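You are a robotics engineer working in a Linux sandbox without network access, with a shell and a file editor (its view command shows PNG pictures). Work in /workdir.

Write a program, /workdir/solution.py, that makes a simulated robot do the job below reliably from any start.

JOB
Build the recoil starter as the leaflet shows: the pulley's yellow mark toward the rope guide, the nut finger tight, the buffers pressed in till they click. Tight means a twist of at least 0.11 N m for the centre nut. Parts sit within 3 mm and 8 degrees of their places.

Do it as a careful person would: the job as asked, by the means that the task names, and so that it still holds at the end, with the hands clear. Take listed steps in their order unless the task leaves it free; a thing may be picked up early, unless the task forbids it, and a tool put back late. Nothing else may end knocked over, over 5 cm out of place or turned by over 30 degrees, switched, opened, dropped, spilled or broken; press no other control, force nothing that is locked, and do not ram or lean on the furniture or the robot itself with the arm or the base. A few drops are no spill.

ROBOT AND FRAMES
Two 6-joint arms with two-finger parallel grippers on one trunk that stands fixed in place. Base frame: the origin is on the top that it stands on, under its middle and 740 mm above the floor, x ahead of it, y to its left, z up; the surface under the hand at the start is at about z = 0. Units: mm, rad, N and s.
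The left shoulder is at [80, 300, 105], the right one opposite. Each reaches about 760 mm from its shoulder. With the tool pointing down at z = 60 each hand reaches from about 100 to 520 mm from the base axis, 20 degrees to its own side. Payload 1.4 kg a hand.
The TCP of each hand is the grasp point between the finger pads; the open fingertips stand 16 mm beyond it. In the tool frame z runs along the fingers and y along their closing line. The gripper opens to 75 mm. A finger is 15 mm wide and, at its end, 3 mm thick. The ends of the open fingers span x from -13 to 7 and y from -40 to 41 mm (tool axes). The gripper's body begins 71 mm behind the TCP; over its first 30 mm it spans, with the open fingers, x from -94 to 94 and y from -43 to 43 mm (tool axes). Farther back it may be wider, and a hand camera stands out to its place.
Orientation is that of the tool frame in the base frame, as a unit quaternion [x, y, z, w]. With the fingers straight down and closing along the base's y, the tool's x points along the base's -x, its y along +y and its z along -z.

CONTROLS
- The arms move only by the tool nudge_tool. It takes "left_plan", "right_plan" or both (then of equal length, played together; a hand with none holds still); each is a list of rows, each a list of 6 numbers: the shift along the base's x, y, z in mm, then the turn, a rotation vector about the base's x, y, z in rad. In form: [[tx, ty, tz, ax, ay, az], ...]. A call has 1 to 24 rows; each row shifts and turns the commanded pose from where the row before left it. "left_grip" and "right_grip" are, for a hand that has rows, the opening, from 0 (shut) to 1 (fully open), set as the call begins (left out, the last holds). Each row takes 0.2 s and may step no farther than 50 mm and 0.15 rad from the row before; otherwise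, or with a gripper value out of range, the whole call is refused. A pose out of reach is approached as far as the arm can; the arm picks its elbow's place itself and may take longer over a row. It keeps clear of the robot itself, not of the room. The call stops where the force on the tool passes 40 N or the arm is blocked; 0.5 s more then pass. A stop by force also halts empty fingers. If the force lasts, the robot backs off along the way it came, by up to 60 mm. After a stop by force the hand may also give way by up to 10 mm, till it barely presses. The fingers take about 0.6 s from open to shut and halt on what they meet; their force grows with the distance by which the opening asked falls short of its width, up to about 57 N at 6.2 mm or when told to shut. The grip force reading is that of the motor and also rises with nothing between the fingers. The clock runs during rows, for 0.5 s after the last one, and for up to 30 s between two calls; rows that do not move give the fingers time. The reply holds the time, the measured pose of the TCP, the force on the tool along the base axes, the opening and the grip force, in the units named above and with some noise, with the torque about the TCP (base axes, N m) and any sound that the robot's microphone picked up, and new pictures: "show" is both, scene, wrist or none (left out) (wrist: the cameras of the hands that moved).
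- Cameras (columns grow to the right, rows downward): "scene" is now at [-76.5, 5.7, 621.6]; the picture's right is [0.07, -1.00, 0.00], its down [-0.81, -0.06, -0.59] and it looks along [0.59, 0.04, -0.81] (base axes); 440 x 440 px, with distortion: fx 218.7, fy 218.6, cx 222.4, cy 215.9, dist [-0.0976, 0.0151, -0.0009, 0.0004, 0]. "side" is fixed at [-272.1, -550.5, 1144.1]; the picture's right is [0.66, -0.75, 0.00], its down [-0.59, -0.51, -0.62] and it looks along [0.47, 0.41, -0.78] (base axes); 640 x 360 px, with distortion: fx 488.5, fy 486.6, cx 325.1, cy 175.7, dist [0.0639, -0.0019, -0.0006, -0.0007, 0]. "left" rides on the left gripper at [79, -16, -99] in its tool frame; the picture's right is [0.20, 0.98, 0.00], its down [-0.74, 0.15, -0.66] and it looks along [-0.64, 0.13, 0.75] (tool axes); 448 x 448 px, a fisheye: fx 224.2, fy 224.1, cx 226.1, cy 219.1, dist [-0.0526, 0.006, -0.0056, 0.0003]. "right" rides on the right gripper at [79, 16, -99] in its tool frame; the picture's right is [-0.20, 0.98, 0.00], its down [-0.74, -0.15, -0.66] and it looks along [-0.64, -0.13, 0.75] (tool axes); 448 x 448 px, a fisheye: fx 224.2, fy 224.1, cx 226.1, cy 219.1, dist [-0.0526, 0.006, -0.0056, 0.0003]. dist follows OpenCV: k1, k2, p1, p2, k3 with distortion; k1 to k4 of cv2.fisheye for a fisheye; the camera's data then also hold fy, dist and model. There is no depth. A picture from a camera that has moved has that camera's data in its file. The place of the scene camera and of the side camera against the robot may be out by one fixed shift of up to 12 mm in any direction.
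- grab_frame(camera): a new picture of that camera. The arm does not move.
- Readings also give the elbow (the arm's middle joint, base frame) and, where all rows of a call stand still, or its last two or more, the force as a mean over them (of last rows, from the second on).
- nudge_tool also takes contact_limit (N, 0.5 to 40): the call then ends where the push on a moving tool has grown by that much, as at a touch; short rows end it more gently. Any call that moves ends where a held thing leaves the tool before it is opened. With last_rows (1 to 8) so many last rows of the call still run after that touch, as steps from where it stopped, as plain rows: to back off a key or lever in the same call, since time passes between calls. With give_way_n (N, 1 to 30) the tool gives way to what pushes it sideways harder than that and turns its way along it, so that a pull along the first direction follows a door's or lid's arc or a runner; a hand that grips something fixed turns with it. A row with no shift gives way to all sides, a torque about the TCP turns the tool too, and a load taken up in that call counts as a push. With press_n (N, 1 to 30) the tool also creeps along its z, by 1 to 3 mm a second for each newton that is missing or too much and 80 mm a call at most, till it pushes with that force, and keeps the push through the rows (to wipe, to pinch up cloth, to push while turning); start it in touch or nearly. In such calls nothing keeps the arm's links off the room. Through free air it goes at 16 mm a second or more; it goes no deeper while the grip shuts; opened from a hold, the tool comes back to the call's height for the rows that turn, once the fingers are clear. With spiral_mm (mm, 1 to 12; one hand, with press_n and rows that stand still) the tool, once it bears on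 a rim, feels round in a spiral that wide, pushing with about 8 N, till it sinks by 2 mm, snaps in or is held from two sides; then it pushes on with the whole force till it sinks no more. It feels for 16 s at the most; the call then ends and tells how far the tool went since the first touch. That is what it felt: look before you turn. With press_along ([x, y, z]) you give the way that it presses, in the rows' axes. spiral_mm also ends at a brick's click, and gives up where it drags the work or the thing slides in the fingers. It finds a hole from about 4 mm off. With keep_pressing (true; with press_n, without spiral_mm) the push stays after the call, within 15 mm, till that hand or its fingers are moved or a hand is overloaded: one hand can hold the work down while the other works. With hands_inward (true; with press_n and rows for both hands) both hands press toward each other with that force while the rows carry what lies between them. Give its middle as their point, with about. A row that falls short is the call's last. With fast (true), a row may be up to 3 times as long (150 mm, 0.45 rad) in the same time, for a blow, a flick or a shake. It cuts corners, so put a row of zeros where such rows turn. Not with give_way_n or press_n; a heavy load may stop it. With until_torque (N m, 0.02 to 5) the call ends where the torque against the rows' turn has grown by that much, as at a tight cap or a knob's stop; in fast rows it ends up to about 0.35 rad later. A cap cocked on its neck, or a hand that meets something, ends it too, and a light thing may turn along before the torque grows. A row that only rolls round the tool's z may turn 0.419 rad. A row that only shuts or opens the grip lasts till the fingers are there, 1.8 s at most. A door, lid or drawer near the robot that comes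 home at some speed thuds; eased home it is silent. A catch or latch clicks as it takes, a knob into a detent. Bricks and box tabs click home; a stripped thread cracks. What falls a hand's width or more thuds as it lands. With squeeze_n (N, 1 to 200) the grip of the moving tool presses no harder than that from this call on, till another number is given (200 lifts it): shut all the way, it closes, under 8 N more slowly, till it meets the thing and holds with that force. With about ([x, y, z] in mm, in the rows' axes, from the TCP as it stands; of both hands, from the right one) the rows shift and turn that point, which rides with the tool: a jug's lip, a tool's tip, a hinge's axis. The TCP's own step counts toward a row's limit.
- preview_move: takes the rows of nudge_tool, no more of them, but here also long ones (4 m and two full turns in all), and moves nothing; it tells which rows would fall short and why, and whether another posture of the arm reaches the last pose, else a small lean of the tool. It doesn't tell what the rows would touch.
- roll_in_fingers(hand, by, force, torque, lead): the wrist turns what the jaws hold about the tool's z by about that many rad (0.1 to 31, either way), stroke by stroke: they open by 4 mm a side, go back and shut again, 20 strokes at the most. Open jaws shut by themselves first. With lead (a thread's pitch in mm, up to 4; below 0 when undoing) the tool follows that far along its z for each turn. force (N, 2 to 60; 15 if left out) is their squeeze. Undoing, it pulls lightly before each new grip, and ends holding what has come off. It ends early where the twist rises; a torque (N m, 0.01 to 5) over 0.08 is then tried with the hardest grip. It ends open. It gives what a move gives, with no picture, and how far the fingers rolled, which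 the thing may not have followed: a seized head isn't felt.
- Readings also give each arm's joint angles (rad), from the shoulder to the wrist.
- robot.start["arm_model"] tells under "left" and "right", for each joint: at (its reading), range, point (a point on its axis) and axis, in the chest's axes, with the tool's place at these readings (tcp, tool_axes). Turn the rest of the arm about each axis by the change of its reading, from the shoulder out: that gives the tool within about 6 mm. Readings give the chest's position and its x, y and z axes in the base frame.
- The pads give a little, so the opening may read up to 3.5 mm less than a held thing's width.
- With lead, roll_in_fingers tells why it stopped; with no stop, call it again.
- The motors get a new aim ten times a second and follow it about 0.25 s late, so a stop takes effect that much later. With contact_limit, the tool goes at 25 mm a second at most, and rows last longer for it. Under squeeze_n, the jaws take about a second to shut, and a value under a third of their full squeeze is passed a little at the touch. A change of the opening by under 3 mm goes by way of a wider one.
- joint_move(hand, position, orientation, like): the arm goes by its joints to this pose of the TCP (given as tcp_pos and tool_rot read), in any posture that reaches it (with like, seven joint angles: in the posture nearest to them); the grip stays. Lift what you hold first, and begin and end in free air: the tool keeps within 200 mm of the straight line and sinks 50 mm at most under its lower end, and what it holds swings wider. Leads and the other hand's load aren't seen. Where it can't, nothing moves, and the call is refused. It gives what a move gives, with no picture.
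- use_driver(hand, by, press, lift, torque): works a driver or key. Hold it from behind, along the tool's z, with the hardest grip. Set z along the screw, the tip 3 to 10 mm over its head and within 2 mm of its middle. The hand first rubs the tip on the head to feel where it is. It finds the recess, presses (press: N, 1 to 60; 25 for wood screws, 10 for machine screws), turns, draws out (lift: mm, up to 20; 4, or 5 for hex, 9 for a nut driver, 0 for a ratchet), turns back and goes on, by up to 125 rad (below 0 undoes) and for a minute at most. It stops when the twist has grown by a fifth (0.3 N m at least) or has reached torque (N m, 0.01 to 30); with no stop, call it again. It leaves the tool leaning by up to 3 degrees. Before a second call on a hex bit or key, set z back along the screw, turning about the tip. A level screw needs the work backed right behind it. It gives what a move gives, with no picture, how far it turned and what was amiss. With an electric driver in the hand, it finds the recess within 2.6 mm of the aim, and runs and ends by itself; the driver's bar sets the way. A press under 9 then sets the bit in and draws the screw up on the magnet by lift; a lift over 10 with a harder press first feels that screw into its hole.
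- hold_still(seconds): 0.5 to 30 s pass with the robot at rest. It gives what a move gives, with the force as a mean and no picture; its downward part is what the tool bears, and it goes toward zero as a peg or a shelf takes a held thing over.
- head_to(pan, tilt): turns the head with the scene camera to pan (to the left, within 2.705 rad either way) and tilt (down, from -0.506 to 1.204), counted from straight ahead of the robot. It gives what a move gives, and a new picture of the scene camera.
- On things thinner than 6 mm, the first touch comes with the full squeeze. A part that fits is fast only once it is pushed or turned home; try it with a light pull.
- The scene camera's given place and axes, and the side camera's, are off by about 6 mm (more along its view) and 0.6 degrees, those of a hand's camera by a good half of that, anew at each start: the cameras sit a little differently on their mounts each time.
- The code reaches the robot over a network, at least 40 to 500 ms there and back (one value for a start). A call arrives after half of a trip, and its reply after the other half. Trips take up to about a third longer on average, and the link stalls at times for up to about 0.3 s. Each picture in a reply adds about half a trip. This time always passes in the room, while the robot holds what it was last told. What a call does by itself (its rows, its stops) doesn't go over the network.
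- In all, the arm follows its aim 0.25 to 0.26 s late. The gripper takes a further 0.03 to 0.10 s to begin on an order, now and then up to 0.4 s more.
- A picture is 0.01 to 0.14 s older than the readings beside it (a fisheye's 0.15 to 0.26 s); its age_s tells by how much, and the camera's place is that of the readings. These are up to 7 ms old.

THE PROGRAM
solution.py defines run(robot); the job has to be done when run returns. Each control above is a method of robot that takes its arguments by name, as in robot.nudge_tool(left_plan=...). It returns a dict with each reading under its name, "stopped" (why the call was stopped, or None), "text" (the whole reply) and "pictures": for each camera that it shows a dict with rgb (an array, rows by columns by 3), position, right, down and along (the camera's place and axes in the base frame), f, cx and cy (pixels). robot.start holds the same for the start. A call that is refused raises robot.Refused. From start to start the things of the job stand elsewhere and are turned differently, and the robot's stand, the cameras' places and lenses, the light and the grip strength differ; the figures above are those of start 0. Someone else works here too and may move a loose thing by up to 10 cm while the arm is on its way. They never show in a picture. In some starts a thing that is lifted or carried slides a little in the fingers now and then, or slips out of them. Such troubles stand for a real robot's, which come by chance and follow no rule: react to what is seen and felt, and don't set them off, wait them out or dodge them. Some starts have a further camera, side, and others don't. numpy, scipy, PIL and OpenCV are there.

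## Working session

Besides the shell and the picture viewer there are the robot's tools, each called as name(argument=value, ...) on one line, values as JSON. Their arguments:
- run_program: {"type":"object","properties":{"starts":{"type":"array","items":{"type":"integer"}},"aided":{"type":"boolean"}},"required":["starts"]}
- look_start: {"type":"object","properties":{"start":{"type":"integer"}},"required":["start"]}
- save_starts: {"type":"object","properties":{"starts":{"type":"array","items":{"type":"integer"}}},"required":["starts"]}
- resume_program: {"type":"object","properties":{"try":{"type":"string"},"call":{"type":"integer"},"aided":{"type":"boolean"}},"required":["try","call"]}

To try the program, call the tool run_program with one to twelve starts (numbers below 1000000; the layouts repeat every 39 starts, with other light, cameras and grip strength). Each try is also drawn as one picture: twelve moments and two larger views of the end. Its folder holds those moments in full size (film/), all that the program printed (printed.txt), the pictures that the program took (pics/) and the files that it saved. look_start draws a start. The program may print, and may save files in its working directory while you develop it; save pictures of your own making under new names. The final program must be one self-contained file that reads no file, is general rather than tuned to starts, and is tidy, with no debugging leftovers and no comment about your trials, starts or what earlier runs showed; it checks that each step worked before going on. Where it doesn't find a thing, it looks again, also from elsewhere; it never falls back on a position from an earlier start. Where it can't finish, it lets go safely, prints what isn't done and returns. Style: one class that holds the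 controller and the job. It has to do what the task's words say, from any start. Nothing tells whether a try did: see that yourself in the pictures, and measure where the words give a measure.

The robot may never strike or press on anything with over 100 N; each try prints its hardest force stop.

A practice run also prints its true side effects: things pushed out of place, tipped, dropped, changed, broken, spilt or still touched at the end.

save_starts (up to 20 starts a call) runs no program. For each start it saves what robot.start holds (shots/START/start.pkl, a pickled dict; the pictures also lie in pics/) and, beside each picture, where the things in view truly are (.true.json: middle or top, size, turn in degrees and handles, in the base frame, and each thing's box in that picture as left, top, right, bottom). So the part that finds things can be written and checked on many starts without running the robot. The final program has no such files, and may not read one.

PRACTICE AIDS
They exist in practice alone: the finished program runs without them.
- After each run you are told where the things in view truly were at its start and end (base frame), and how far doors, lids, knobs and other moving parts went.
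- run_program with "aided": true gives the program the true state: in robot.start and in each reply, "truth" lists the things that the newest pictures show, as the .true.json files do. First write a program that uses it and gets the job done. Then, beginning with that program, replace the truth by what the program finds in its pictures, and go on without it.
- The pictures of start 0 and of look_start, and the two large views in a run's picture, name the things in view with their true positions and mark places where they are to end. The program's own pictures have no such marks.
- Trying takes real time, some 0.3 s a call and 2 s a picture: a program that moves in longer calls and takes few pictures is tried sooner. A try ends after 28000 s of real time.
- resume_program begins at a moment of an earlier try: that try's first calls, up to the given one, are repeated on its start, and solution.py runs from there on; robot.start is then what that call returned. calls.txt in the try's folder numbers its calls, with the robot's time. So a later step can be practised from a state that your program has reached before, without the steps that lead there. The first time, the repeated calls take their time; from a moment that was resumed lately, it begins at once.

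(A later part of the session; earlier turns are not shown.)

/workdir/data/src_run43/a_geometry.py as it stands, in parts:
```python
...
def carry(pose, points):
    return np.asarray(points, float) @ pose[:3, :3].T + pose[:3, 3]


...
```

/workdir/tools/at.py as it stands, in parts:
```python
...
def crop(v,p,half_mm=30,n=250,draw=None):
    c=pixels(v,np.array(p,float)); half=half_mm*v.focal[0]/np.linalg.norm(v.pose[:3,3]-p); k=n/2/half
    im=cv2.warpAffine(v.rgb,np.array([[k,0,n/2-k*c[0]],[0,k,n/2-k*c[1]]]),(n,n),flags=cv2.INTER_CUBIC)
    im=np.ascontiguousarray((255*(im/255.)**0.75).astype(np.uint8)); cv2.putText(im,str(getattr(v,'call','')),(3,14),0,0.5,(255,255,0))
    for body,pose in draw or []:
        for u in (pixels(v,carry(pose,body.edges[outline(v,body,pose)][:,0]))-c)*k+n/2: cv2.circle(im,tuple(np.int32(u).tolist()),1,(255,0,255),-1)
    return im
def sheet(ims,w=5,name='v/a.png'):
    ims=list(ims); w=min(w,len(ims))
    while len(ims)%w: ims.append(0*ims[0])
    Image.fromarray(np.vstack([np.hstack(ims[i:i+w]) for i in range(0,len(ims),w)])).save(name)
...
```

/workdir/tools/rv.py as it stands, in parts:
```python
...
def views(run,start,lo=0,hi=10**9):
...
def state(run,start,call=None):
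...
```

run_program(starts=[32,35,37,2,4,18,19,20,22,23,94,109], aided=true)

```text
start 32: the program ran to its end; ended at 6895 s after 4030 calls; force stops 0; side effects: none; picture: runs/043_start32/film.png
truly, at the start (base frame, mm): spring cassette middle [359.0, 345.0, 6.0], turned -44.0 degrees; spring cover disc middle [178.0, 263.0, 19.0], turned -71.0 degrees; rope pulley middle [177.0, 157.0, 13.0], turned 4.0 degrees; pawl middle [141.0, -163.0, 4.0], turned 38.0 degrees; pawl middle [149.0, 48.0, 4.0], turned -92.0 degrees; friction bush middle [478.0, -154.0, 20.0], turned -78.0 degrees; pawl retainer middle [482.0, 404.0, 6.0], turned -98.0 degrees; rope guide middle [196.0, 411.0, 9.0], turned 10.0 degrees; air baffle middle [498.0, -196.0, 8.0], turned 49.0 degrees; centre nut middle [245.0, 41.0, 7.0], turned 91.0 degrees; corner buffer middle [179.0, -211.0, 11.0], turned 68.0 degrees; corner buffer middle [472.0, -51.0, 11.0], turned 35.0 degrees; corner buffer middle [121.0, -79.0, 11.0], turned -129.0 degrees; corner buffer middle [480.0, 152.0, 11.0], turned -79.0 degrees; base gasket middle [450.0, -360.0, 19.0], turned -90.0 degrees; gasket board middle [450.0, -405.0, 9.0], turned -90.0 degrees
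truly, at the end (base frame, mm): spring cassette middle [340.0, 137.0, 28.0], turned -90.0 degrees; spring cover disc middle [340.0, 140.0, 34.0], turned 76.0 degrees; rope pulley middle [340.0, 140.0, 48.0], turned -92.0 degrees; pawl middle [334.0, 157.0, 58.0], turned 87.0 degrees; pawl middle [345.0, 123.0, 58.0], turned -89.0 degrees; friction bush middle [339.0, 142.0, 67.0], turned -50.0 degrees; pawl retainer middle [482.0, 404.0, 6.0], turned -98.0 degrees; rope guide middle [196.0, 411.0, 9.0], turned 10.0 degrees; air baffle middle [332.0, 357.0, 8.0], turned -153.0 degrees; centre nut middle [245.0, 41.0, 7.0], turned 91.0 degrees; corner buffer middle [179.0, -211.0, 11.0], turned 68.0 degrees; corner buffer middle [472.0, -51.0, 11.0], turned 35.0 degrees; corner buffer middle [121.0, -79.0, 11.0], turned -129.0 degrees; corner buffer middle [480.0, 152.0, 11.0], turned -79.0 degrees; new piston middle [250.0, -420.0, 18.0], turned -90.0 degrees; piston pin middle [245.0, -492.0, 16.0], turned -90.0 degrees
Not finished: no bush is to be found. Still to be fitted: bush, retainer, nut, guide, baffle, buffer.

start 35: the program ran to its end; ended at 1731 s after 1058 calls; force stops 0; side effects: none; picture: runs/043_start35/film.png
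truly, at the start (base frame, mm): spring cassette middle [170.0, 392.0, 6.0], turned 42.0 degrees; spring cover disc middle [242.0, 289.0, 19.0], turned -94.0 degrees; rope pulley middle [466.0, 433.0, 13.0], turned -30.0 degrees; pawl middle [400.0, 31.0, 4.0], turned -41.0 degrees; pawl middle [332.0, 285.0, 4.0], turned 49.0 degrees; friction bush middle [450.0, -66.0, 8.0], turned -58.0 degrees; pawl retainer middle [420.0, 285.0, 6.0], turned -51.0 degrees; rope guide middle [159.0, 278.0, 9.0], turned -9.0 degrees; air baffle middle [447.0, -124.0, 8.0], turned -79.0 degrees; centre nut middle [413.0, -178.0, 10.0], turned 160.0 degrees; corner buffer middle [502.0, 83.0, 11.0], turned 96.0 degrees; corner buffer middle [160.0, 116.0, 11.0], turned 148.0 degrees; corner buffer middle [426.0, 161.0, 11.0], turned 138.0 degrees; corner buffer middle [164.0, -74.0, 11.0], turned 89.0 degrees; base gasket middle [450.0, -360.0, 19.0], turned -90.0 degrees; gasket board middle [450.0, -405.0, 9.0], turned -90.0 degrees
truly, at the end (base frame, mm): spring cassette middle [340.0, 136.0, 28.0], turned -90.0 degrees; spring cover disc middle [340.0, 140.0, 34.0], turned -30.0 degrees; rope pulley middle [340.0, 140.0, 48.0], turned -90.0 degrees; pawl middle [334.0, 157.0, 58.0], turned 92.0 degrees; pawl middle [346.0, 123.0, 58.0], turned -88.0 degrees; friction bush middle [340.0, 140.0, 62.0], turned -36.0 degrees; pawl retainer middle [340.0, 140.0, 73.0], turned -71.0 degrees; rope guide middle [276.0, 140.0, 43.0], turned 90.0 degrees; air baffle middle [340.0, 140.0, 60.0], turned 90.0 degrees; centre nut middle [340.0, 140.0, 85.0], turned -89.0 degrees; corner buffer middle [288.0, 88.0, 56.0], turned 94.0 degrees; corner buffer middle [392.0, 192.0, 56.0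], turned -60.0 degrees; corner buffer middle [392.0, 88.0, 56.0], turned -2.0 degrees; corner buffer middle [288.0, 192.0, 56.0], turned -75.0 degrees; new piston middle [250.0, -420.0, 18.0], turned -90.0 degrees; piston pin middle [245.0, -492.0, 16.0], turned -90.0 degrees

start 37: the program ran to its end; ended at 2116 s after 1287 calls; force stops 0; side effects: none; picture: runs/043_start37/film.png
truly, at the start (base frame, mm): spring cassette middle [158.0, 95.0, 6.0], turned -128.0 degrees; spring cover disc middle [224.0, 256.0, 19.0], turned -114.0 degrees; rope pulley middle [223.0, 363.0, 13.0], turned 179.0 degrees; pawl middle [73.0, -153.0, 4.0], turned 50.0 degrees; pawl middle [132.0, 194.0, 4.0], turned 89.0 degrees; friction bush middle [396.0, -81.0, 5.0], turned 19.0 degrees; pawl retainer middle [408.0, 242.0, 6.0], turned 100.0 degrees; rope guide middle [407.0, 39.0, 9.0], turned 143.0 degrees; air baffle middle [376.0, -273.0, 8.0], turned -87.0 degrees; centre nut middle [228.0, -70.0, 24.0], turned -25.0 degrees; corner buffer middle [158.0, 8.0, 11.0], turned -96.0 degrees; corner buffer middle [433.0, 160.0, 11.0], turned 13.0 degrees; corner buffer middle [305.0, -44.0, 11.0], turned 85.0 degrees; corner buffer middle [399.0, 19.0, 11.0], turned -31.0 degrees; base gasket middle [400.0, -410.0, 19.0], turned -90.0 degrees; gasket board middle [400.0, -455.0, 9.0], turned -90.0 degrees
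truly, at the end (base frame, mm): spring cassette middle [290.0, 87.0, 28.0], turned -90.0 degrees; spring cover disc middle [290.0, 90.0, 34.0], turned -8.0 degrees; rope pulley middle [290.0, 90.0, 48.0], turned -90.0 degrees; pawl middle [284.0, 108.0, 58.0], turned 90.0 degrees; pawl middle [296.0, 74.0, 58.0], turned -87.0 degrees; friction bush middle [290.0, 90.0, 62.0], turned 110.0 degrees; pawl retainer middle [289.0, 90.0, 73.0], turned 81.0 degrees; rope guide middle [226.0, 90.0, 43.0], turned -90.0 degrees; air baffle middle [289.0, 90.0, 60.0], turned 0.0 degrees; centre nut middle [290.0, 90.0, 85.0], turned 1.0 degrees; corner buffer middle [238.0, 142.0, 56.0], turned 26.0 degrees; corner buffer middle [342.0, 142.0, 56.0], turned 148.0 degrees; corner buffer middle [238.0, 38.0, 56.0], turned 105.0 degrees; corner buffer middle [342.0, 38.0, 56.0], turned -91.0 degrees; cylinder barrel middle [205.0, -378.0, 30.0], turned -90.0 degrees; new piston middle [200.0, -470.0, 18.0], turned -90.0 degrees

start 2: the program ran to its end; ended at 1772 s after 993 calls; force stops 0; side effects: none; picture: runs/043_start2/film.png
truly, at the start (base frame, mm): spring cassette middle [480.0, 109.0, 6.0], turned 142.0 degrees; spring cover disc middle [287.0, 204.0, 19.0], turned -67.0 degrees; rope pulley middle [291.0, 407.0, 13.0], turned 66.0 degrees; pawl middle [360.0, -116.0, 4.0], turned -68.0 degrees; pawl middle [138.0, -46.0, 4.0], turned -142.0 degrees; friction bush middle [365.0, -333.0, 5.0], turned 92.0 degrees; pawl retainer middle [136.0, 67.0, 6.0], turned 86.0 degrees; rope guide middle [161.0, 248.0, 9.0], turned -21.0 degrees; air baffle middle [456.0, -302.0, 8.0], turned -65.0 degrees; centre nut middle [229.0, 16.0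, 6.0], turned 39.0 degrees; corner buffer middle [68.0, -87.0, 11.0], turned 71.0 degrees; corner buffer middle [200.0, -165.0, 11.0], turned 112.0 degrees; corner buffer middle [158.0, -232.0, 11.0], turned 125.0 degrees; corner buffer middle [500.0, -96.0, 11.0], turned 86.0 degrees; shim board middle [287.0, 204.0, 9.0], turned -67.0 degrees; base gasket middle [450.0, -460.0, 19.0], turned -90.0 degrees
truly, at the end (base frame, mm): spring cassette middle [340.0, 36.0, 28.0], turned -90.0 degrees; spring cover disc middle [340.0, 40.0, 34.0], turned 112.0 degrees; rope pulley middle [340.0, 40.0, 48.0], turned -90.0 degrees; pawl middle [345.0, 24.0, 58.0], turned -89.0 degrees; pawl middle [334.0, 58.0, 58.0], turned 89.0 degrees; friction bush middle [340.0, 40.0, 62.0], turned 121.0 degrees; pawl retainer middle [340.0, 40.0, 73.0], turned -171.0 degrees; rope guide middle [276.0, 40.0, 43.0], turned -90.0 degrees; air baffle middle [340.0, 40.0, 60.0], turned 0.0 degrees; centre nut middle [340.0, 40.0, 85.0], turned -117.0 degrees; corner buffer middle [392.0, 92.0, 56.0], turned 140.0 degrees; corner buffer middle [392.0, -12.0, 56.0], turned 25.0 degrees; corner buffer middle [288.0, -12.0, 56.0], turned 172.0 degrees; corner buffer middle [288.0, 92.0, 56.0], turned 124.0 degrees; cylinder barrel middle [255.0, -428.0, 30.0], turned -90.0 degrees; new piston middle [250.0, -520.0, 18.0], turned -90.0 degrees

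start 4: the program ran to its end; ended at 1873 s after 1103 calls; force stops 0; side effects: none; picture: runs/043_start4/film.png
truly, at the start (base frame, mm): spring cassette middle [530.0, 226.0, 6.0], turned 73.0 degrees; spring cover disc middle [244.0, 136.0, 19.0], turned -108.0 degrees; rope pulley middle [361.0, 249.0, 13.0], turned -88.0 degrees; pawl middle [483.0, -163.0, 4.0], turned 28.0 degrees; pawl middle [465.0, -288.0, 4.0], turned 23.0 degrees; friction bush middle [179.0, -310.0, 5.0], turned 16.0 degrees; pawl retainer middle [371.0, 123.0, 6.0], turned -74.0 degrees; rope guide middle [467.0, 177.0, 9.0], turned 138.0 degrees; air baffle middle [466.0, -388.0, 8.0], turned 2.0 degrees; centre nut middle [236.0, -21.0, 6.0], turned 163.0 degrees; corner buffer middle [220.0, 50.0, 11.0], turned 157.0 degrees; corner buffer middle [176.0, -383.0, 11.0], turned -76.0 degrees; corner buffer middle [218.0, -118.0, 11.0], turned 26.0 degrees; corner buffer middle [300.0, -165.0, 11.0], turned 68.0 degrees; starter parts board middle [275.0, -285.0, 12.0], turned -90.0 degrees; shim board middle [244.0, 136.0, 9.0], turned -108.0 degrees
truly, at the end (base frame, mm): spring cassette middle [340.0, -64.0, 28.0], turned -90.0 degrees; spring cover disc middle [340.0, -60.0, 34.0], turned 82.0 degrees; rope pulley middle [340.0, -60.0, 48.0], turned -92.0 degrees; pawl middle [346.0, -77.0, 58.0], turned -89.0 degrees; pawl middle [335.0, -43.0, 58.0], turned 89.0 degrees; friction bush middle [340.0, -60.0, 62.0], turned 76.0 degrees; pawl retainer middle [340.0, -61.0, 73.0], turned -101.0 degrees; rope guide middle [276.0, -60.0, 43.0], turned 90.0 degrees; air baffle middle [340.0, -60.0, 60.0], turned 90.0 degrees; centre nut middle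 [340.0, -60.0, 85.0], turned 153.0 degrees; corner buffer middle [392.0, -112.0, 56.0], turned -79.0 degrees; corner buffer middle [288.0, -112.0, 56.0], turned -9.0 degrees; corner buffer middle [392.0, -8.0, 56.0], turned 23.0 degrees; corner buffer middle [288.0, -8.0, 56.0], turned -70.0 degrees; cylinder barrel middle [255.0, -528.0, 30.0], turned -90.0 degrees; starter parts board middle [275.0, -285.0, 12.0], turned -90.0 degrees

start 18: the program ran to its end; ended at 1958 s after 1065 calls; force stops 0; side effects: none; picture: runs/043_start18/film.png
truly, at the start (base frame, mm): spring cassette middle [170.0, 92.0, 6.0], turned -91.0 degrees; spring cover disc middle [181.0, 187.0, 19.0], turned -110.0 degrees; rope pulley middle [369.0, 376.0, 13.0], turned -71.0 degrees; pawl middle [361.0, 213.0, 4.0], turned -132.0 degrees; pawl middle [409.0, -300.0, 4.0], turned -3.0 degrees; friction bush middle [416.0, -131.0, 5.0], turned -62.0 degrees; pawl retainer middle [441.0, 87.0, 6.0], turned -78.0 degrees; rope guide middle [262.0, 157.0, 9.0], turned -6.0 degrees; air baffle middle [390.0, -131.0, 8.0], turned -61.0 degrees; centre nut middle [202.0, -50.0, 6.0], turned 45.0 degrees; corner buffer middle [125.0, -119.0, 11.0], turned -179.0 degrees; corner buffer middle [23.0, -77.0, 11.0], turned 136.0 degrees; corner buffer middle [104.0, 40.0, 11.0], turned 139.0 degrees; corner buffer middle [65.0, -81.0, 11.0], turned 171.0 degrees; base gasket middle [400.0, -460.0, 19.0], turned -90.0 degrees; starter parts board middle [225.0, -185.0, 12.0], turned -90.0 degrees
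truly, at the end (base frame, mm): spring cassette middle [290.0, 37.0, 28.0], turned -89.0 degrees; spring cover disc middle [290.0, 40.0, 34.0], turned 91.0 degrees; rope pulley middle [290.0, 40.0, 48.0], turned -87.0 degrees; pawl middle [284.0, 56.0, 58.0], turned 96.0 degrees; pawl middle [297.0, 24.0, 58.0], turned -84.0 degrees; pawl retainer middle [289.0, 40.0, 73.0], turned 70.0 degrees; rope guide middle [226.0, 40.0, 43.0], turned -90.0 degrees; air baffle middle [289.0, 40.0, 60.0], turned -90.0 degrees; centre nut middle [290.0, 40.0, 85.0], turned -120.0 degrees; corner buffer middle [238.0, -12.0, 56.0], turned 59.0 degrees; corner buffer middle [342.0, 92.0, 56.0], turned 117.0 degrees; corner buffer middle [238.0, 92.0, 56.0], turned 27.0 degrees; corner buffer middle [342.0, -12.0, 56.0], turned 105.0 degrees; cylinder barrel middle [205.0, -428.0, 30.0], turned -90.0 degrees; new piston middle [200.0, -520.0, 18.0], turned -90.0 degrees; cylinder head middle [295.0, -515.0, 11.0], turned -90.0 degrees

start 19: the program ran to its end; ended at 2247 s after 1497 calls; force stops 0; side effects: none; picture: runs/043_start19/film.png
truly, at the start (base frame, mm): spring cassette middle [242.0, 398.0, 6.0], turned -176.0 degrees; spring cover disc middle [214.0, 172.0, 19.0], turned -60.0 degrees; rope pulley middle [417.0, 276.0, 13.0], turned 117.0 degrees; pawl middle [505.0, -86.0, 4.0], turned 151.0 degrees; pawl middle [342.0, 203.0, 4.0], turned 62.0 degrees; friction bush middle [330.0, -80.0, 8.0], turned 161.0 degrees; pawl retainer middle [459.0, 120.0, 6.0], turned 129.0 degrees; rope guide middle [478.0, 5.0, 9.0], turned 163.0 degrees; air baffle middle [359.0, -153.0, 8.0], turned 73.0 degrees; centre nut middle [149.0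, -34.0, 6.0], turned 51.0 degrees; corner buffer middle [166.0, 65.0, 11.0], turned 162.0 degrees; corner buffer middle [295.0, -295.0, 11.0], turned 151.0 degrees; corner buffer middle [362.0, -332.0, 11.0], turned 29.0 degrees; corner buffer middle [441.0, -310.0, 11.0], turned -135.0 degrees; base gasket middle [450.0, -460.0, 19.0], turned -90.0 degrees; cylinder barrel middle [255.0, -428.0, 30.0], turned -90.0 degrees
truly, at the end (base frame, mm): spring cassette middle [340.0, 36.0, 28.0], turned -91.0 degrees; spring cover disc middle [340.0, 40.0, 34.0], turned 116.0 degrees; rope pulley middle [340.0, 40.0, 48.0], turned -89.0 degrees; pawl middle [334.0, 57.0, 58.0], turned 90.0 degrees; pawl middle [346.0, 23.0, 58.0], turned -85.0 degrees; friction bush middle [340.0, 40.0, 62.0], turned 170.0 degrees; pawl retainer middle [339.0, 40.0, 73.0], turned -85.0 degrees; rope guide middle [276.0, 40.0, 43.0], turned 91.0 degrees; air baffle middle [339.0, 40.0, 60.0], turned 90.0 degrees; centre nut middle [340.0, 40.0, 85.0], turned -28.0 degrees; corner buffer middle [288.0, 92.0, 56.0], turned 109.0 degrees; corner buffer middle [392.0, -12.0, 56.0], turned 46.0 degrees; corner buffer middle [288.0, -12.0, 56.0], turned -112.0 degrees; corner buffer middle [392.0, 92.0, 56.0], turned -82.0 degrees; cylinder barrel middle [255.0, -428.0, 30.0], turned -90.0 degrees; new piston middle [250.0, -520.0, 18.0], turned -90.0 degrees

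start 20: the program ran to its end; ended at 1826 s after 1081 calls; force stops 0; side effects: none; picture: runs/043_start20/film.png
truly, at the start (base frame, mm): spring cassette middle [103.0, 114.0, 6.0], turned 116.0 degrees; spring cover disc middle [209.0, 265.0, 19.0], turned -70.0 degrees; rope pulley middle [217.0, 394.0, 13.0], turned 103.0 degrees; pawl middle [416.0, 211.0, 4.0], turned 119.0 degrees; pawl middle [418.0, 87.0, 4.0], turned -138.0 degrees; friction bush middle [358.0, -80.0, 5.0], turned -167.0 degrees; pawl retainer middle [352.0, 328.0, 6.0], turned -19.0 degrees; rope guide middle [362.0, 244.0, 9.0], turned 140.0 degrees; air baffle middle [386.0, -212.0, 8.0], turned -7.0 degrees; centre nut middle [101.0, -77.0, 6.0], turned 70.0 degrees; corner buffer middle [140.0, -3.0, 11.0], turned -52.0 degrees; corner buffer middle [202.0, 26.0, 11.0], turned -143.0 degrees; corner buffer middle [174.0, 76.0, 11.0], turned 140.0 degrees; corner buffer middle [436.0, 137.0, 11.0], turned -57.0 degrees; base gasket middle [400.0, -410.0, 19.0], turned -90.0 degrees; gasket board middle [400.0, -455.0, 9.0], turned -90.0 degrees
truly, at the end (base frame, mm): spring cassette middle [290.0, 87.0, 28.0], turned -91.0 degrees; spring cover disc middle [290.0, 90.0, 34.0], turned -54.0 degrees; rope pulley middle [290.0, 90.0, 48.0], turned -93.0 degrees; pawl middle [286.0, 107.0, 58.0], turned 90.0 degrees; pawl middle [295.0, 73.0, 58.0], turned -90.0 degrees; friction bush middle [290.0, 90.0, 62.0], turned -81.0 degrees; pawl retainer middle [290.0, 90.0, 73.0], turned 96.0 degrees; rope guide middle [226.0, 90.0, 43.0], turned 91.0 degrees; air baffle middle [290.0, 89.0, 60.0], turned 0.0 degrees; centre nut middle [290.0, 90.0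, 85.0], turned -30.0 degrees; corner buffer middle [342.0, 142.0, 56.0], turned 55.0 degrees; corner buffer middle [238.0, 142.0, 56.0], turned 58.0 degrees; corner buffer middle [342.0, 38.0, 56.0], turned 166.0 degrees; corner buffer middle [238.0, 38.0, 56.0], turned -95.0 degrees; cylinder barrel middle [205.0, -378.0, 30.0], turned -90.0 degrees; new piston middle [200.0, -470.0, 18.0], turned -90.0 degrees

start 22: the program ran to its end; ended at 1938 s after 1259 calls; force stops 0; side effects: none; picture: runs/043_start22/film.png
truly, at the start (base frame, mm): spring cassette middle [215.0, 476.0, 6.0], turned -64.0 degrees; spring cover disc middle [247.0, 339.0, 19.0], turned -69.0 degrees; rope pulley middle [376.0, 409.0, 13.0], turned 136.0 degrees; pawl middle [152.0, -181.0, 4.0], turned -55.0 degrees; pawl middle [475.0, 248.0, 4.0], turned -131.0 degrees; friction bush middle [238.0, 156.0, 5.0], turned -175.0 degrees; pawl retainer middle [177.0, 170.0, 6.0], turned 59.0 degrees; rope guide middle [446.0, 22.0, 9.0], turned -52.0 degrees; air baffle middle [486.0, -94.0, 8.0], turned -68.0 degrees; centre nut middle [487.0, -86.0, 6.0], turned -19.0 degrees; corner buffer middle [192.0, -70.0, 11.0], turned 171.0 degrees; corner buffer middle [113.0, 34.0, 11.0], turned -149.0 degrees; corner buffer middle [347.0, -219.0, 11.0], turned 42.0 degrees; corner buffer middle [341.0, -101.0, 11.0], turned 44.0 degrees; base gasket middle [450.0, -360.0, 19.0], turned -90.0 degrees; gasket board middle [450.0, -405.0, 9.0], turned -90.0 degrees
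truly, at the end (base frame, mm): spring cover disc middle [340.0, 140.0, 34.0], turned -22.0 degrees; rope pulley middle [340.0, 140.0, 48.0], turned -90.0 degrees; pawl middle [345.0, 123.0, 58.0], turned -89.0 degrees; pawl middle [334.0, 156.0, 58.0], turned 91.0 degrees; friction bush middle [340.0, 140.0, 62.0], turned -105.0 degrees; pawl retainer middle [340.0, 140.0, 73.0], turned -129.0 degrees; rope guide middle [276.0, 140.0, 43.0], turned -89.0 degrees; air baffle middle [339.0, 140.0, 60.0], turned 90.0 degrees; centre nut middle [340.0, 140.0, 85.0], turned 1.0 degrees; corner buffer middle [392.0, 88.0, 56.0], turned -162.0 degrees; corner buffer middle [392.0, 192.0, 56.0], turned -13.0 degrees; corner buffer middle [288.0, 88.0, 56.0], turned -90.0 degrees; corner buffer middle [288.0, 192.0, 56.0], turned 2.0 degrees; new piston middle [250.0, -420.0, 18.0], turned -90.0 degrees; piston pin middle [245.0, -492.0, 16.0], turned -90.0 degrees; cylinder barrel middle [255.0, -328.0, 30.0], turned -90.0 degrees

start 23: the program ran to its end; ended at 1822 s after 1090 calls; force stops 0; side effects: none; picture: runs/043_start23/film.png
truly, at the start (base frame, mm): spring cassette middle [253.0, 228.0, 6.0], turned -117.0 degrees; spring cover disc middle [171.0, 79.0, 19.0], turned -109.0 degrees; rope pulley middle [450.0, 241.0, 13.0], turned -173.0 degrees; pawl middle [221.0, -72.0, 4.0], turned -88.0 degrees; pawl middle [419.0, 118.0, 4.0], turned -131.0 degrees; friction bush middle [162.0, -242.0, 5.0], turned -138.0 degrees; pawl retainer middle [457.0, -50.0, 6.0], turned 118.0 degrees; rope guide middle [462.0, -131.0, 9.0], turned 161.0 degrees; air baffle middle [435.0, -275.0, 8.0], turned -90.0 degrees; centre nut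 middle [174.0, -70.0, 6.0], turned 54.0 degrees; corner buffer middle [296.0, -153.0, 18.0], turned 71.0 degrees; corner buffer middle [289.0, 76.0, 11.0], turned -166.0 degrees; corner buffer middle [151.0, -115.0, 11.0], turned -136.0 degrees; corner buffer middle [430.0, -387.0, 11.0], turned -1.0 degrees; starter parts board middle [275.0, -285.0, 12.0], turned -90.0 degrees; base gasket middle [450.0, -560.0, 19.0], turned -90.0 degrees
truly, at the end (base frame, mm): spring cassette middle [340.0, -64.0, 28.0], turned -89.0 degrees; spring cover disc middle [340.0, -59.0, 34.0], turned -159.0 degrees; rope pulley middle [340.0, -60.0, 48.0], turned -89.0 degrees; pawl middle [346.0, -77.0, 58.0], turned -89.0 degrees; pawl middle [334.0, -44.0, 58.0], turned 92.0 degrees; friction bush middle [340.0, -60.0, 62.0], turned 50.0 degrees; pawl retainer middle [339.0, -60.0, 73.0], turned 117.0 degrees; rope guide middle [276.0, -60.0, 43.0], turned -90.0 degrees; air baffle middle [340.0, -60.0, 60.0], turned -89.0 degrees; centre nut middle [340.0, -60.0, 85.0], turned -122.0 degrees; corner buffer middle [288.0, -8.0, 56.0], turned -67.0 degrees; corner buffer middle [392.0, -112.0, 56.0], turned -42.0 degrees; corner buffer middle [392.0, -8.0, 56.0], turned -69.0 degrees; corner buffer middle [288.0, -112.0, 56.0], turned 42.0 degrees; cylinder barrel middle [255.0, -528.0, 30.0], turned -90.0 degrees; starter parts board middle [275.0, -285.0, 12.0], turned -90.0 degrees

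start 94: the program ran to its end; ended at 6297 s after 4546 calls; force stops 0; side effects: none; picture: runs/043_start94/film.png
truly, at the start (base frame, mm): spring cassette middle [252.0, -187.0, 6.0], turned -128.0 degrees; spring cover disc middle [177.0, -16.0, 19.0], turned -48.0 degrees; rope pulley middle [184.0, 169.0, 13.0], turned 75.0 degrees; pawl middle [330.0, -246.0, 4.0], turned -153.0 degrees; pawl middle [606.0, -379.0, 4.0], turned -94.0 degrees; friction bush middle [557.0, -273.0, 5.0], turned -104.0 degrees; pawl retainer middle [99.0, -92.0, 6.0], turned 176.0 degrees; rope guide middle [249.0, 58.0, 9.0], turned 38.0 degrees; air baffle middle [642.0, -218.0, 8.0], turned -46.0 degrees; centre nut middle [443.0, -399.0, 6.0], turned 72.0 degrees; corner buffer middle [345.0, -401.0, 11.0], turned -112.0 degrees; corner buffer middle [467.0, 39.0, 11.0], turned -152.0 degrees; corner buffer middle [530.0, -97.0, 11.0], turned 133.0 degrees; corner buffer middle [584.0, -338.0, 11.0], turned 95.0 degrees; starter parts board middle [467.0, -290.0, 12.0], turned -45.0 degrees; cylinder barrel middle [624.0, -476.0, 30.0], turned -45.0 degrees
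truly, at the end (base frame, mm): spring cassette middle [356.0, -87.0, 28.0], turned -43.0 degrees; spring cover disc middle [353.0, -85.0, 34.0], turned 77.0 degrees; rope pulley middle [353.0, -85.0, 48.0], turned -45.0 degrees; pawl middle [337.0, -78.0, 58.0], turned 133.0 degrees; pawl middle [369.0, -92.0, 58.0], turned -43.0 degrees; friction bush middle [353.0, -85.0, 62.0], turned -171.0 degrees; pawl retainer middle [354.0, -85.0, 73.0], turned -74.0 degrees; rope guide middle [309.0, -130.0, 43.0], turned 133.0 degrees; air baffle middle [287.0, -206.0, 37.0], turned -79.0 degrees; centre nut middle [354.0, -85.0, 85.0], turned 76.0 degrees; corner buffer middle [345.0, -401.0, 11.0], turned -112.0 degrees; corner buffer middle [467.0, 39.0, 11.0], turned -152.0 degrees; corner buffer middle [530.0, -97.0, 11.0], turned 133.0 degrees; corner buffer middle [584.0, -338.0, 11.0], turned 95.0 degrees; starter parts board middle [467.0, -290.0, 12.0], turned -45.0 degrees; shim board middle [177.0, -15.0, 9.0], turned -48.0 degrees
Not finished: no baffle is to be found. Still to be fitted: baffle, buffer.

start 109: the program ran to its end; ended at 1437 s after 950 calls; force stops 0; side effects: none; picture: runs/043_start109/film.png
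truly, at the start (base frame, mm): spring cassette middle [154.0, 228.0, 6.0], turned 119.0 degrees; spring cover disc middle [126.0, 114.0, 19.0], turned -73.0 degrees; rope pulley middle [326.0, 355.0, 13.0], turned 178.0 degrees; pawl middle [424.0, 47.0, 4.0], turned 1.0 degrees; pawl middle [113.0, -105.0, 4.0], turned -46.0 degrees; friction bush middle [194.0, -89.0, 9.0], turned 0.0 degrees; pawl retainer middle [392.0, -59.0, 6.0], turned -67.0 degrees; rope guide middle [352.0, 187.0, 9.0], turned 112.0 degrees; air baffle middle [394.0, -205.0, 8.0], turned -174.0 degrees; centre nut middle [350.0, -262.0, 8.0], turned 166.0 degrees; corner buffer middle [410.0, -377.0, 11.0], turned 152.0 degrees; corner buffer middle [203.0, -313.0, 11.0], turned -52.0 degrees; corner buffer middle [449.0, -62.0, 11.0], turned 106.0 degrees; corner buffer middle [150.0, -15.0, 11.0], turned 28.0 degrees; base gasket middle [400.0, -460.0, 19.0], turned -90.0 degrees; starter parts board middle [225.0, -185.0, 12.0], turned -90.0 degrees
truly, at the end (base frame, mm): spring cassette middle [289.0, 37.0, 28.0], turned -91.0 degrees; spring cover disc middle [290.0, 40.0, 34.0], turned 150.0 degrees; rope pulley middle [290.0, 40.0, 48.0], turned -95.0 degrees; pawl middle [295.0, 23.0, 58.0], turned -91.0 degrees; pawl middle [259.0, 84.0, 31.0], turned -8.0 degrees; friction bush middle [194.0, -89.0, 9.0], turned 0.0 degrees; pawl retainer middle [392.0, -59.0, 6.0], turned -67.0 degrees; rope guide middle [352.0, 187.0, 9.0], turned 112.0 degrees; air baffle middle [394.0, -205.0, 8.0], turned -174.0 degrees; centre nut middle [350.0, -262.0, 8.0], turned 166.0 degrees; corner buffer middle [410.0, -377.0, 11.0], turned 152.0 degrees; corner buffer middle [203.0, -313.0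, 11.0], turned -52.0 degrees; corner buffer middle [449.0, -62.0, 11.0], turned 106.0 degrees; corner buffer middle [150.0, -15.0, 11.0], turned 28.0 degrees; cylinder barrel middle [205.0, -428.0, 30.0], turned -90.0 degrees; new piston middle [200.0, -520.0, 18.0], turned -90.0 degrees
Not finished: the pawl is no longer in its place. Still to be fitted: pawl, bush, retainer, nut, guide, baffle, buffer.
```

```bash
cd /workdir; ./sm 43 | cut -c1-700; for s in 35 37 2 4 18 19 20 22 23; do echo -n "$s:$(grep -c 'heard: snap' runs/043_start$s/raw.txt) "; done
```

```text
2: cas@145:s dis@197:s pul@252:s paw@308:lsls bus@486:s ret@539:s nut@583:sW gui@700:s baf@750:s buf@804:ssss END c993 p128 left=2  cpu 246.13
4: cas@149:s dis@229:s pul@289:s paw@343:lslss bus@555:s ret@609:s nut@658:s..W gui@796:s baf@848:s buf@898:sss...s END c1103 p132 left=2  cpu 253.13
18: cas@153:s dis@206:s pul@259:s paw@316:lsls bus@504:s ret@558:s nut@610:sW gui@729:s baf@776:s buf@834:ss...ss.. END c1065 p130 left=2  cpu 275.32
19: cas@143:s dis@199:s pul@251:s paw@318:ls....sl<489 missed pawl>l<512 missed pawl>lls pul@651:s bus@702:s ret@754:s nut@801:XsW gui@964:bs............<1115 guide does not go into its p>s... baf@1212:s buf@1266:s..sss.... END c1497 p167 left=2  cpu 302.76
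20: cas@150:s dis@220:s pul@274:s paw@326:lsls... bus@541:s ret@589:s nut@647:sW gui@766:s baf@832:s buf@883:ssss... END c1081 p133 left=2  cpu 215.14
22: cas@146:s dis@199:s pul@249:s paw@311:lsls........s bus@593:s ret@642:s nut@693:sW gui@813:s............<926 guide does not go into its p>s.. baf@1011:s buf@1062:s.sss END c1259 p147 left=2  cpu 215.94
23: cas@148:s dis@209:s pul@264:s paw@321:ls..sls pul@535:s bus@578:s ret@625:s nut@674:sW gui@794:s.. baf@857:s buf@908:ssss END c1090 p136 left=2  cpu 235.16
32: cas@148:s dis@204:s pul@254:s<265 pulley has slipped>s paw@349:lsls<478 missed pawl>s... bus@600:s. baf@763:b<1045 no bush is to be found>b<1441 no bush is to be found>b<1855 no bush is to be found>b<2261 no bush is to be found>b<2657 no bush is to be found>b<3105 no bush is to be found>b<3202 baffle has slipped>b<3644 no bush is to be found>b<4025 no bush is to be found> END c4030 p800 left=11  cpu 1292.44
35: cas@147:s dis@206:s pul@254:s paw@317:lsls bus@523:s ret@575:s nut@625:sW gui@750:s.. baf@824:s buf@876:ssss END c1058 p129 left=2  cpu 256.84
37: cas@151:s dis@206:s pul@260:s paw@321:lsXbls pul@522:s bus@571:s ret@620:s nut@675:sW gui@796:bs............<945 guide does not go into its p>s baf@1020:s buf@1068:sssbs END c1287 p149 left=2  cpu 292.09
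94: cas@144:s<155 cassette has slipped>s dis@231:s pul@298:s paw@358:b<372 missed pawl>ls<434 pawl has slipped>lsXXXXXbXl pul@578:s paw@603:ls pul@685:s paw@711:ss bus@780:s ret@828:s nut@875:sW gui@1025:s.. baf@1092:s<1109 hand's way>s<1147 hand's way>s<1184 baffle has slipped><1798 no baffle is to be found><2358 no baffle is to be found><2943 no baffle is to be found><3489 no baffle is to be found><4056 no baffle is to be found><4542 no baffle is to be found> END c4546 p772 left=7  cpu 950.08
109: cas@156:bs dis@236:s pul@289:s paw@341:lsls............<590 pawl does not go into its pl>s...........XXb<751 pawl gone>XXb<773 pawl gone>XXb<795 pawl gone>XXb<816 pawl gone>XXb<838 pawl gone>XXb<859 pawl gone>XXb<881 pawl gone>XXb<902 pawl gone>XXb<924 pawl gone>XXb<945 pawl gone> END c950 p115 left=12  cpu 196.44
35:4 37:4 2:4 4:4 18:4 19:4 20:4 22:4 23:4 
```

```bash
cd /workdir && W=170 ./lg 43 32 595 | grep 'located\|plan \|gripped\|TROUBLE\|push\|vetoed\|insert\|hover\|in hand\|lower' | head -30; grep 'cand bush' runs/043_start32/log.txt | sed -n '8,22p' | cut -c1-90; ./py -c "
from rv import *
b=state(43,32,700); print(b.housing[:3,3])"
```

```text
[c600] plan bush 5.00 [('l',0,'b',1,[42,-17,-48],31.8),('l',1,'s',1,[-10,7,-35],31.8)]
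[c605] hover 0.21 141 [-1.97 -1.3 1.52 -0.01 0.01 -0.22]
[c609] gripped 19.00 31.40 [ 0.5 -0.13 -0.03 0.57 0.23 -0.11]
[c614] in hand 0.09 116 [-0.15 -0.01 -0.04 -0.01 0. -0.02] gap 19.00
[c618] lower 28.91 [ 0.62 0.04 29.02 -0.67 -0.31 -0.05] [0.3,0.7,-0.2] None
[c619] lower 23.02 [ 0.17 0.17 23.32 -0.67 -0.31 -0.05] [0.1,-1.5,1] None
[c620] lower 17.32 [ 0.41 -1.17 21.8 -1.05 -0.57 -0.17] [0.4,-2,2.7] None
[c621] lower 15.80 [ 0.35 -1.85 18.09 -1.12 -0.66 -0.18] [-0.3,-0.4,-0.3] None
[c622] lower 12.09 [ 1.13 -1.96 13.27 -1.34 -0.92 -0.21] [0.3,-0.9,0.6] None
[c623] lower 7.27 [ 1.4 -1.64 6.76 -1.41 -1.01 -0.22] [-0.3,-1.2,-0.3] None
[c624] lower 0.76 [ 1.26 -1.74 3.15 -1.56 -1.18 -0.24] [0.4,-2.9,2.9] None
[c625] lower -2.85 [ 1.12 -1.77 2.82 -1.85 -1.52 -0.36] [1,-3.7,3.5] None
[c626] lower -6.18 [ 1.42 -2.07 2.62 -1.85 -1.52 -0.36] [1.4,-3.3,5.7] None
[c626] insert bush 0.00 0.00 2.62
[c629] in hand 0.10 108 [-0.2 -0.02 -0.06 -0.06 -0.02 -0.03] gap 18.80
[c636] lower -2.82 [ 0.94 -1.73 2.57 -1.08 -0.66 -0.24] [1.8,-5.6,5.1] None
[c637] lower -6.43 [ 0.55 -1.82 2.07 -1.08 -0.66 -0.24] [2.6,-6.6,7.4] None
[c637] insert bush 0.00 0.00 2.07
[c760] located baffle 0.70 [ 499.66 -202.92 6.47] tilt 0.34 [([507,-195,8],57,0)]
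[c763] plan baffle 3.20 [('r',0,'b',43,[0,0,-85],16.1),('r',6,'b',43,[0,0,-54],16.1)]
[c767] hover 0.71 392 [-0.44 -0.39 -1.18 0.43 0.19 -0.05]
[c771] gripped 3.70 33.00 [ 0.28 -0.43 -0.58 0.05 0.24 0.36]
[c777] lower -0.96 [-0.52 -0.2 -0.86 -0.14 0.05 0.18] [0.3,0.2,0.9] None
[c1045] TROUBLE no bush is to be found
[c1130] located baffle 0.63 [149.04 102.36 7.25] tilt 0.16 [([154,106,8],146,0)]
[c1133] plan baffle 3.20 [('l',0,'b',61,[0,0,-67],16.1),('l',7,'b',61,[0,0,50],16.1)]
[c1137] hover 0.50 387 [ 0.79 0.49 -0.06 0.01 -0.05 0.15]
[c1141] gripped 3.90 33.80 [-0.17 0.26 -0.21 0.04 0.39 0.02]
[c1148] lower 0.24 [-0.15 1.02 0.55 0.44 0.29 0.31] [-0.3,-0.3,0.6] None
[c1149] lower -2.00 [-0.05 0.61 -0.35 0.44 0.29 0.31] [0.4,0.4,1.5] None
[c594 p80 t928]    cand bush [ 487.76 -179.37    0.  ] 0.09
[c594 p80 t928]    cand bush [ 476.14 -165.93    0.  ] 0.35
[c594 p80 t928]    cand bush [301.17 -75.92  17.62] 0.27
[c594 p80 t928]    cand bush [301.14 -77.91  17.61] 0.32
[c594 p80 t928]    cand bush [301.12 -79.91  17.59] 0.31
[c648 p85 t1006]    cand bush [194.67 403.34   0.  ] 0.55
[c648 p85 t1006]    cand bush [293.56 132.19  46.3 ] 0.19
[c657 p87 t1028]    cand bush [193.79 408.16   0.  ] 0.32
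[c657 p87 t1028]    cand bush [194.69 405.34   0.  ] 0.32
[c671 p90 t1058]    cand bush [196.71 407.32   0.  ] 0.24
[c680 p92 t1072]    cand bush [194.69 405.34   0.  ] 0.31
[c691 p94 t1095]    cand bush [ 294.25 -155.84   17.4 ] 0.18
[c691 p94 t1095]    cand bush [ 294.22 -157.84   17.4 ] 0.18
[c691 p94 t1095]    cand bush [ 296.27 -153.86   17.4 ] 0.18
[c691 p94 t1095]    cand bush [ 296.25 -155.86   17.39] 0.18
[335.58 133.7    0.  ]
```

```bash
cd /workdir && cat > /tmp/a.py <<'E'
from at import *
V=views(43,32,590,660); print([v.call for v in V])
ims=[crop(v,[474,-160,20],30,300) for v in V[:3]]+[crop(v,carry(v.tool,[0,0,14]),30,300) for v in V[3:5]]+[crop(v,[335.6,133.7,66],35,300) for v in V[5:10]]
sheet(ims)
E
./py /tmp/a.py; grep -n 'located bush\|cand bush' runs/043_start32/log.txt | awk -F'[c ]' '$2>=590 && $2<650' | cut -c1-150
```

```text
[590, 594, 605, 614, 629, 644, 648, 652, 657]
395:[c594 p80 t928]    cand bush [ 487.76 -179.37    0.  ] 0.09
396:[c594 p80 t928]    cand bush [ 476.14 -165.93    0.  ] 0.35
397:[c594 p80 t928]    cand bush [301.17 -75.92  17.62] 0.27
398:[c594 p80 t928]    cand bush [301.14 -77.91  17.61] 0.32
399:[c594 p80 t928]    cand bush [301.12 -79.91  17.59] 0.31
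400:[c594 p80 t928] located bush 0.35 [ 472.3  -164.21   14.25] tilt 125.24 [([478.0, -154.0, 20.0], -78.0, 0)]
430:[c648 p85 t1006]    cand bush [194.67 403.34   0.  ] 0.55
431:[c648 p85 t1006]    cand bush [293.56 132.19  46.3 ] 0.19
```

View /workdir/v/a.png

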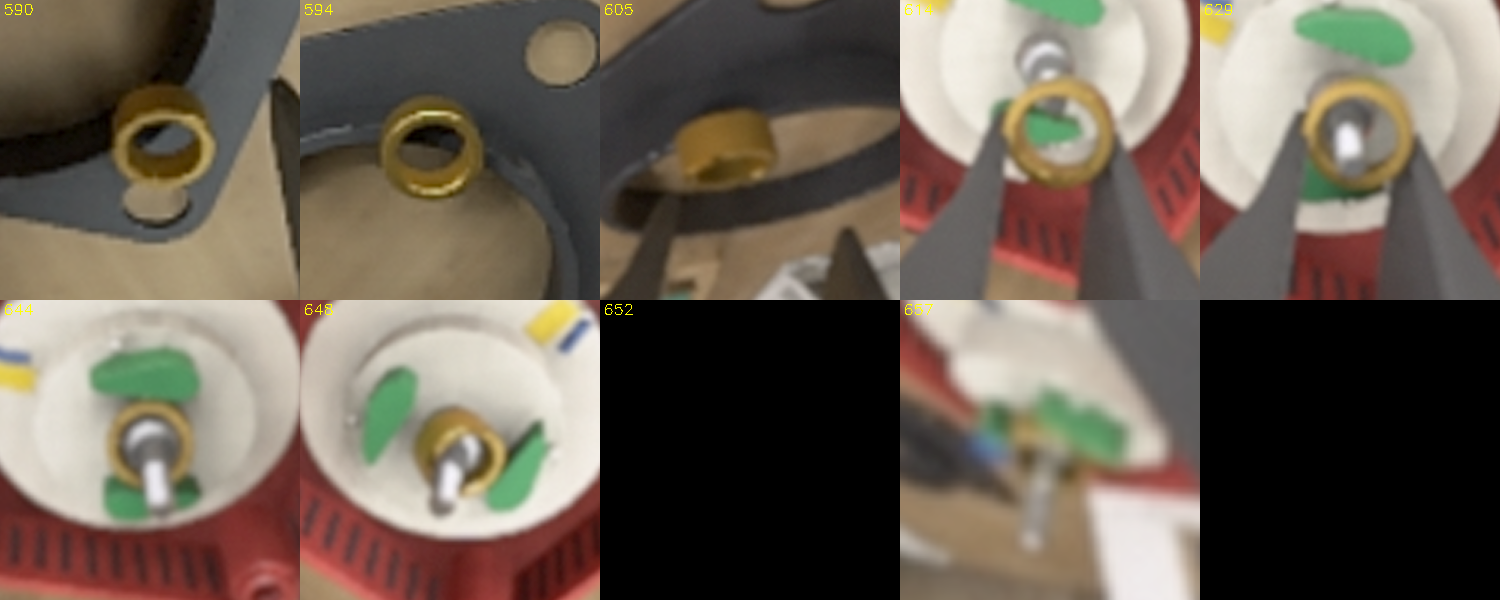

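```bash
cd /workdir && W=170 ./lg 43 94 1085 | grep 'located\|plan \|gripped\|TROUBLE\|push\|vetoed\|insert\|hover\|in hand' | head -24; ./rw 43 94 right 1103 1109 | cut -c1-150; ./rw 43 94 right 1181 1184 | cut -c1-150; ./py -c "
from rv import *
b=state(43,94,1200); print(b.housing[:3,3], b.clue); print([v.call for v in views(43,94,1085,1230)])"
```

```text
[c1089] located baffle 0.72 [ 661.09 -214.95 7.27] tilt 0.18 [([642,-218,8],-46,0)]
[c1092] plan baffle 5.00 [('r',0,'b',22,[29,-22,-33],16.1),('r',1,'s',22,[30,21,32],16.1)]
[c1096] hover 0.37 356 [ 7.77 -3.46 0.83 -0.85 -0.52 -0.19]
[c1101] gripped 3.50 30.90 [-0.18 0.67 -1.62 -0.52 -0.54 -0.26]
[c1106] in hand 0.08 288 [-0.69 -0.09 -0.17 0.26 -0.51 0.41] gap 4.90
[c1109] TROUBLE something is in the hand's way
[c1127] located baffle 0.71 [ 662.61 -213.77 7.29] tilt 0.17 [([642,-217,8],-54,0)]
[c1130] plan baffle 5.00 [('r',0,'b',64,[36,6,8],16.1),('r',1,'s',64,[35,-8,-11],16.1)]
[c1134] hover 0.63 340 [-0.75 0.44 -1.01 0.11 0.41 -0.07]
[c1139] gripped 2.70 30.50 [ 1.02 0.52 -1.01 -0.32 0.54 -0.32]
[c1144] in hand 0.23 258 [-0.87 0.23 0.2 1.66 0.15 -1.24] gap 3.20
[c1147] TROUBLE something is in the hand's way
[c1163] located baffle 0.71 [ 662.88 -213.48 7.47] tilt 0.11 [([642,-216,8],-56,0)]
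[c1166] plan baffle 5.00 [('r',0,'b',34,[31,-19,-28],16.1),('r',1,'s',34,[23,-28,-48],16.1)]
[c1170] hover 0.71 350 [ 3.05 0.06 1.5 -0.1 -0.57 0.12]
[c1176] gripped 2.50 29.80 [ 0.09 0.16 -0.96 0.06 0.12 0.24]
[c1181] in hand 0.12 291 [ 0.49 -0.15 -0.03 0.09 0.38 -0.03] gap 3.30
[c1184] TROUBLE the baffle has slipped
[c1798] TROUBLE no baffle is to be found
[c2358] TROUBLE no baffle is to be found
[c2943] TROUBLE no baffle is to be found
[c3489] TROUBLE no baffle is to be found
[c4056] TROUBLE no baffle is to be found
[c4542] TROUBLE no baffle is to be found
1103 preview_move {'plan': ([-227.95,137.7,70.06,0.25,0.09,1.57],19)} every row is in reach
1104 {'plan': ([-227.95,137.7,70.06,0.25,0.09,1.57],20)} tcp_pos: [440.6,-124.2,125.8] wrist_force: [5.8,-0.1,2.0] torque: [0.07,-0.15,-0.2] finger_ga
1105 {'plan': ([0.0,0.0,0.0,0.0,0.0,0.0],2)} tcp_pos: [440.4,-122.9,126.2] wrist_force: [3.3,-1.2,0.7] mean force: [4.24,-0.26,1.22] torque: [0.02,-0.
1106 grab_frame {'camera': 'right'} taken
1107 {'plan': ([-47.48,2.98,-27.33,-0.01,0.22,0.07],11)} tcp_pos: [448.7,-107.6,135.3] wrist_force: [-0.3,-0.8,-0.8] torque: [-0.03,-0.07,-0.04] finge
1108 {'plan': ([-55.62,-13.55,-41.36,-0.06,0.27,-0.01],13)} tcp_pos: [439.6,-110.2,125.8] wrist_force: [6.4,1.5,4.4] torque: [0.14,-0.1,-0.25] finger_
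1109 {'plan': ([-46.52,-10.95,-31.86,-0.07,0.2,0.01],11)} tcp_pos: [457.4,-109.1,126.4] wrist_force: [-0.8,-0.5,-1.4] torque: [0.01,-0.02,-0.01] finge
1181 grab_frame {'camera': 'right'} taken
1182 {'plan': ([-29.04,38.87,-24.84,0.12,0.15,0.13],11)} tcp_pos: [362.1,-174.7,125.7] wrist_force: [6.0,-16.8,12.2] torque: [-0.15,-0.34,-0.5] finger
1183 {'plan': ([-23.36,34.82,-29.97,0.15,0.11,0.05],10)} tcp_pos: [367.0,-193.8,114.3] wrist_force: [0.3,-2.3,-0.8] torque: [-0.14,-0.05,-0.13] finger
1184 {'plan': ([-28.26,53.92,-18.57,0.26,0.14,0.07],12)} tcp_pos: [339.0,-149.1,96.2] wrist_force: [-2.0,-2.5,-1.3] torque: [0.04,0.03,0.05] finger_ga
[370.59 -84.09   0.  ] [ 361.61 -140.74   89.88]
[1085, 1089, 1096, 1106, 1123, 1127, 1134, 1144, 1159, 1163, 1170, 1181, 1190, 1195, 1199, 1203, 1207, 1211, 1216, 1220, 1224, 1228]
```

```bash
cd /workdir && W=150 ./lg 43 109 440 | grep 'located\|plan \|gripped\|TROUBLE\|push\|insert\|hover\|in hand' | head -66 | sed 's/ gap.*//' | awk '/insert/{printf "%s ", $NF; next}{print}'
```

```text
[c441] in hand 0.22 77 [ 0.06 -0.11 -0.06 -0.1 -0.34 -0.09]
[c460] located pawl 0.56 [215.17 -37.68 22.78] tilt 89.46 [([294,23,58],-94,0),([224,-40,22],-45,90)]
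[c465] plan pawl 8.20 [('l',0,'b',31,[-12,28,-47],36.5),('l',1,'s',31,[50,-40,-28],36.5)]
[c470] hover 0.56 86 [ 0.01 1.66 -0.02 0.02 -0.02 0.52]
[c474] gripped 23.70 31.00 [ 0.6 -0.23 0.19 0.15 0.32 0.04]
[c480] in hand 0.49 83 [ 0.42 -0.03 0.24 0.14 0.33 -0.59]
3.41 [c490] in hand 0.37 83 [-0.03 0. -0. 0.21 0.09 -0.81]
7.35 7.74 [c507] in hand 0.34 83 [ 0.04 0.02 0.04 0.07 0.28 -0.25]
7.75 7.73 [c525] in hand 0.39 83 [-0.04 -0.03 0.03 0.13 0.22 -0.43]
7.61 7.71 [c544] in hand 0.36 83 [ 0.06 0.11 -0.02 0.04 0.36 -0.01]
7.72 7.74 [c560] in hand 0.33 83 [ 0.12 -0.04 0.04 -0.03 0.2 0.12]
7.65 7.41 [c575] in hand 0.37 83 [-0.14 -0.02 -0.01 0.1 0. -0.41]
7.68 7.53 [c590] TROUBLE the pawl does not go into its place
[c612] located pawl 0.53 [215.76 -36.67 22.16] tilt 89.75 [([297,25,58],-85,0),([225,-39,22],-51,90)]
[c617] plan pawl 10.40 [('l',0,'b',31,[-10,29,-52],36.5),('l',1,'s',31,[56,-29,-18],36.5)]
[c622] hover 0.56 90 [ 0.2 1.15 -0.01 0.01 -0.01 0.73]
[c626] gripped 23.80 30.90 [ 0.28 -0.8 1.1 0.14 0.4 -0.13]
[c632] in hand 0.41 80 [-1.13 0.1 -0.41 -0.1 0.45 0.44]
4.99 8.00 [c648] in hand 0.29 82 [-0.04 0.02 0. -0.05 0.06 0.31]
7.83 7.71 [c664] in hand 0.22 80 [-0.11 -0.05 -0.02 0.01 0.09 0.06]
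8.31 8.25 [c680] in hand 0.22 81 [ 0.05 0.07 -0.02 0.01 -0.02 0.1 ]
8.02 8.22 [c695] in hand 0.28 81 [-0.07 -0.09 0.06 0.03 0.06 0.07]
7.69 3.40 [c715] in hand 0.21 80 [-0.02 -0.06 0.02 0.04 0.06 -0.06]
7.60 0.44 [c744] located pawl 0.45 [248.34 86.21 32.02] tilt 179.81 [([295,23,58],-91,0),([259,84,31],-8,180)]
[c744] plan pawl inf []
[c744] plan pawl inf []
[c747] plan pawl 22.90 [('l',0,'b',33,[29,22,34],17.2),('l',172,'b',33,[-5,-36,-98],17.2),('l',172,'b',32,[-21,30,-52],17.2),('l',156,'b',32,[34,-12,-
[c751] hover 0.00 0 [0. 0. 0. 0. 0. 0.]
[c751] TROUBLE the pawl is no longer in its place
[c762] located pawl 0.42 [248.54 86.72 30.9 ] tilt 179.89 [([295,23,58],-91,0),([259,84,31],-8,180)]
[c762] plan pawl inf []
[c762] plan pawl inf []
[c768] plan pawl 23.00 [('r',0,'b',33,[1,-36,-89],17.2),('r',92,'b',33,[34,-13,-19],17.2),('l',92,'b',32,[-27,-24,39],17.2),('l',156,'b',32,[34,-12,-1
[c773] hover 0.00 0 [0. 0. 0. 0. 0. 0.]
[c773] TROUBLE the pawl is no longer in its place
[c788] located pawl 0.50 [248.32 86.67 30.83] tilt 179.78 [([295,23,58],-91,0),([259,84,31],-8,180)]
[c788] plan pawl inf []
[c788] plan pawl inf []
[c791] plan pawl 25.40 [('l',0,'b',33,[28,23,36],17.2),('l',172,'b',33,[-5,-36,-98],17.2),('l',172,'b',32,[-21,30,-52],17.2),('l',156,'b',32,[34,-12,-
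[c795] hover 0.00 0 [0. 0. 0. 0. 0. 0.]
[c795] TROUBLE the pawl is no longer in its place
```

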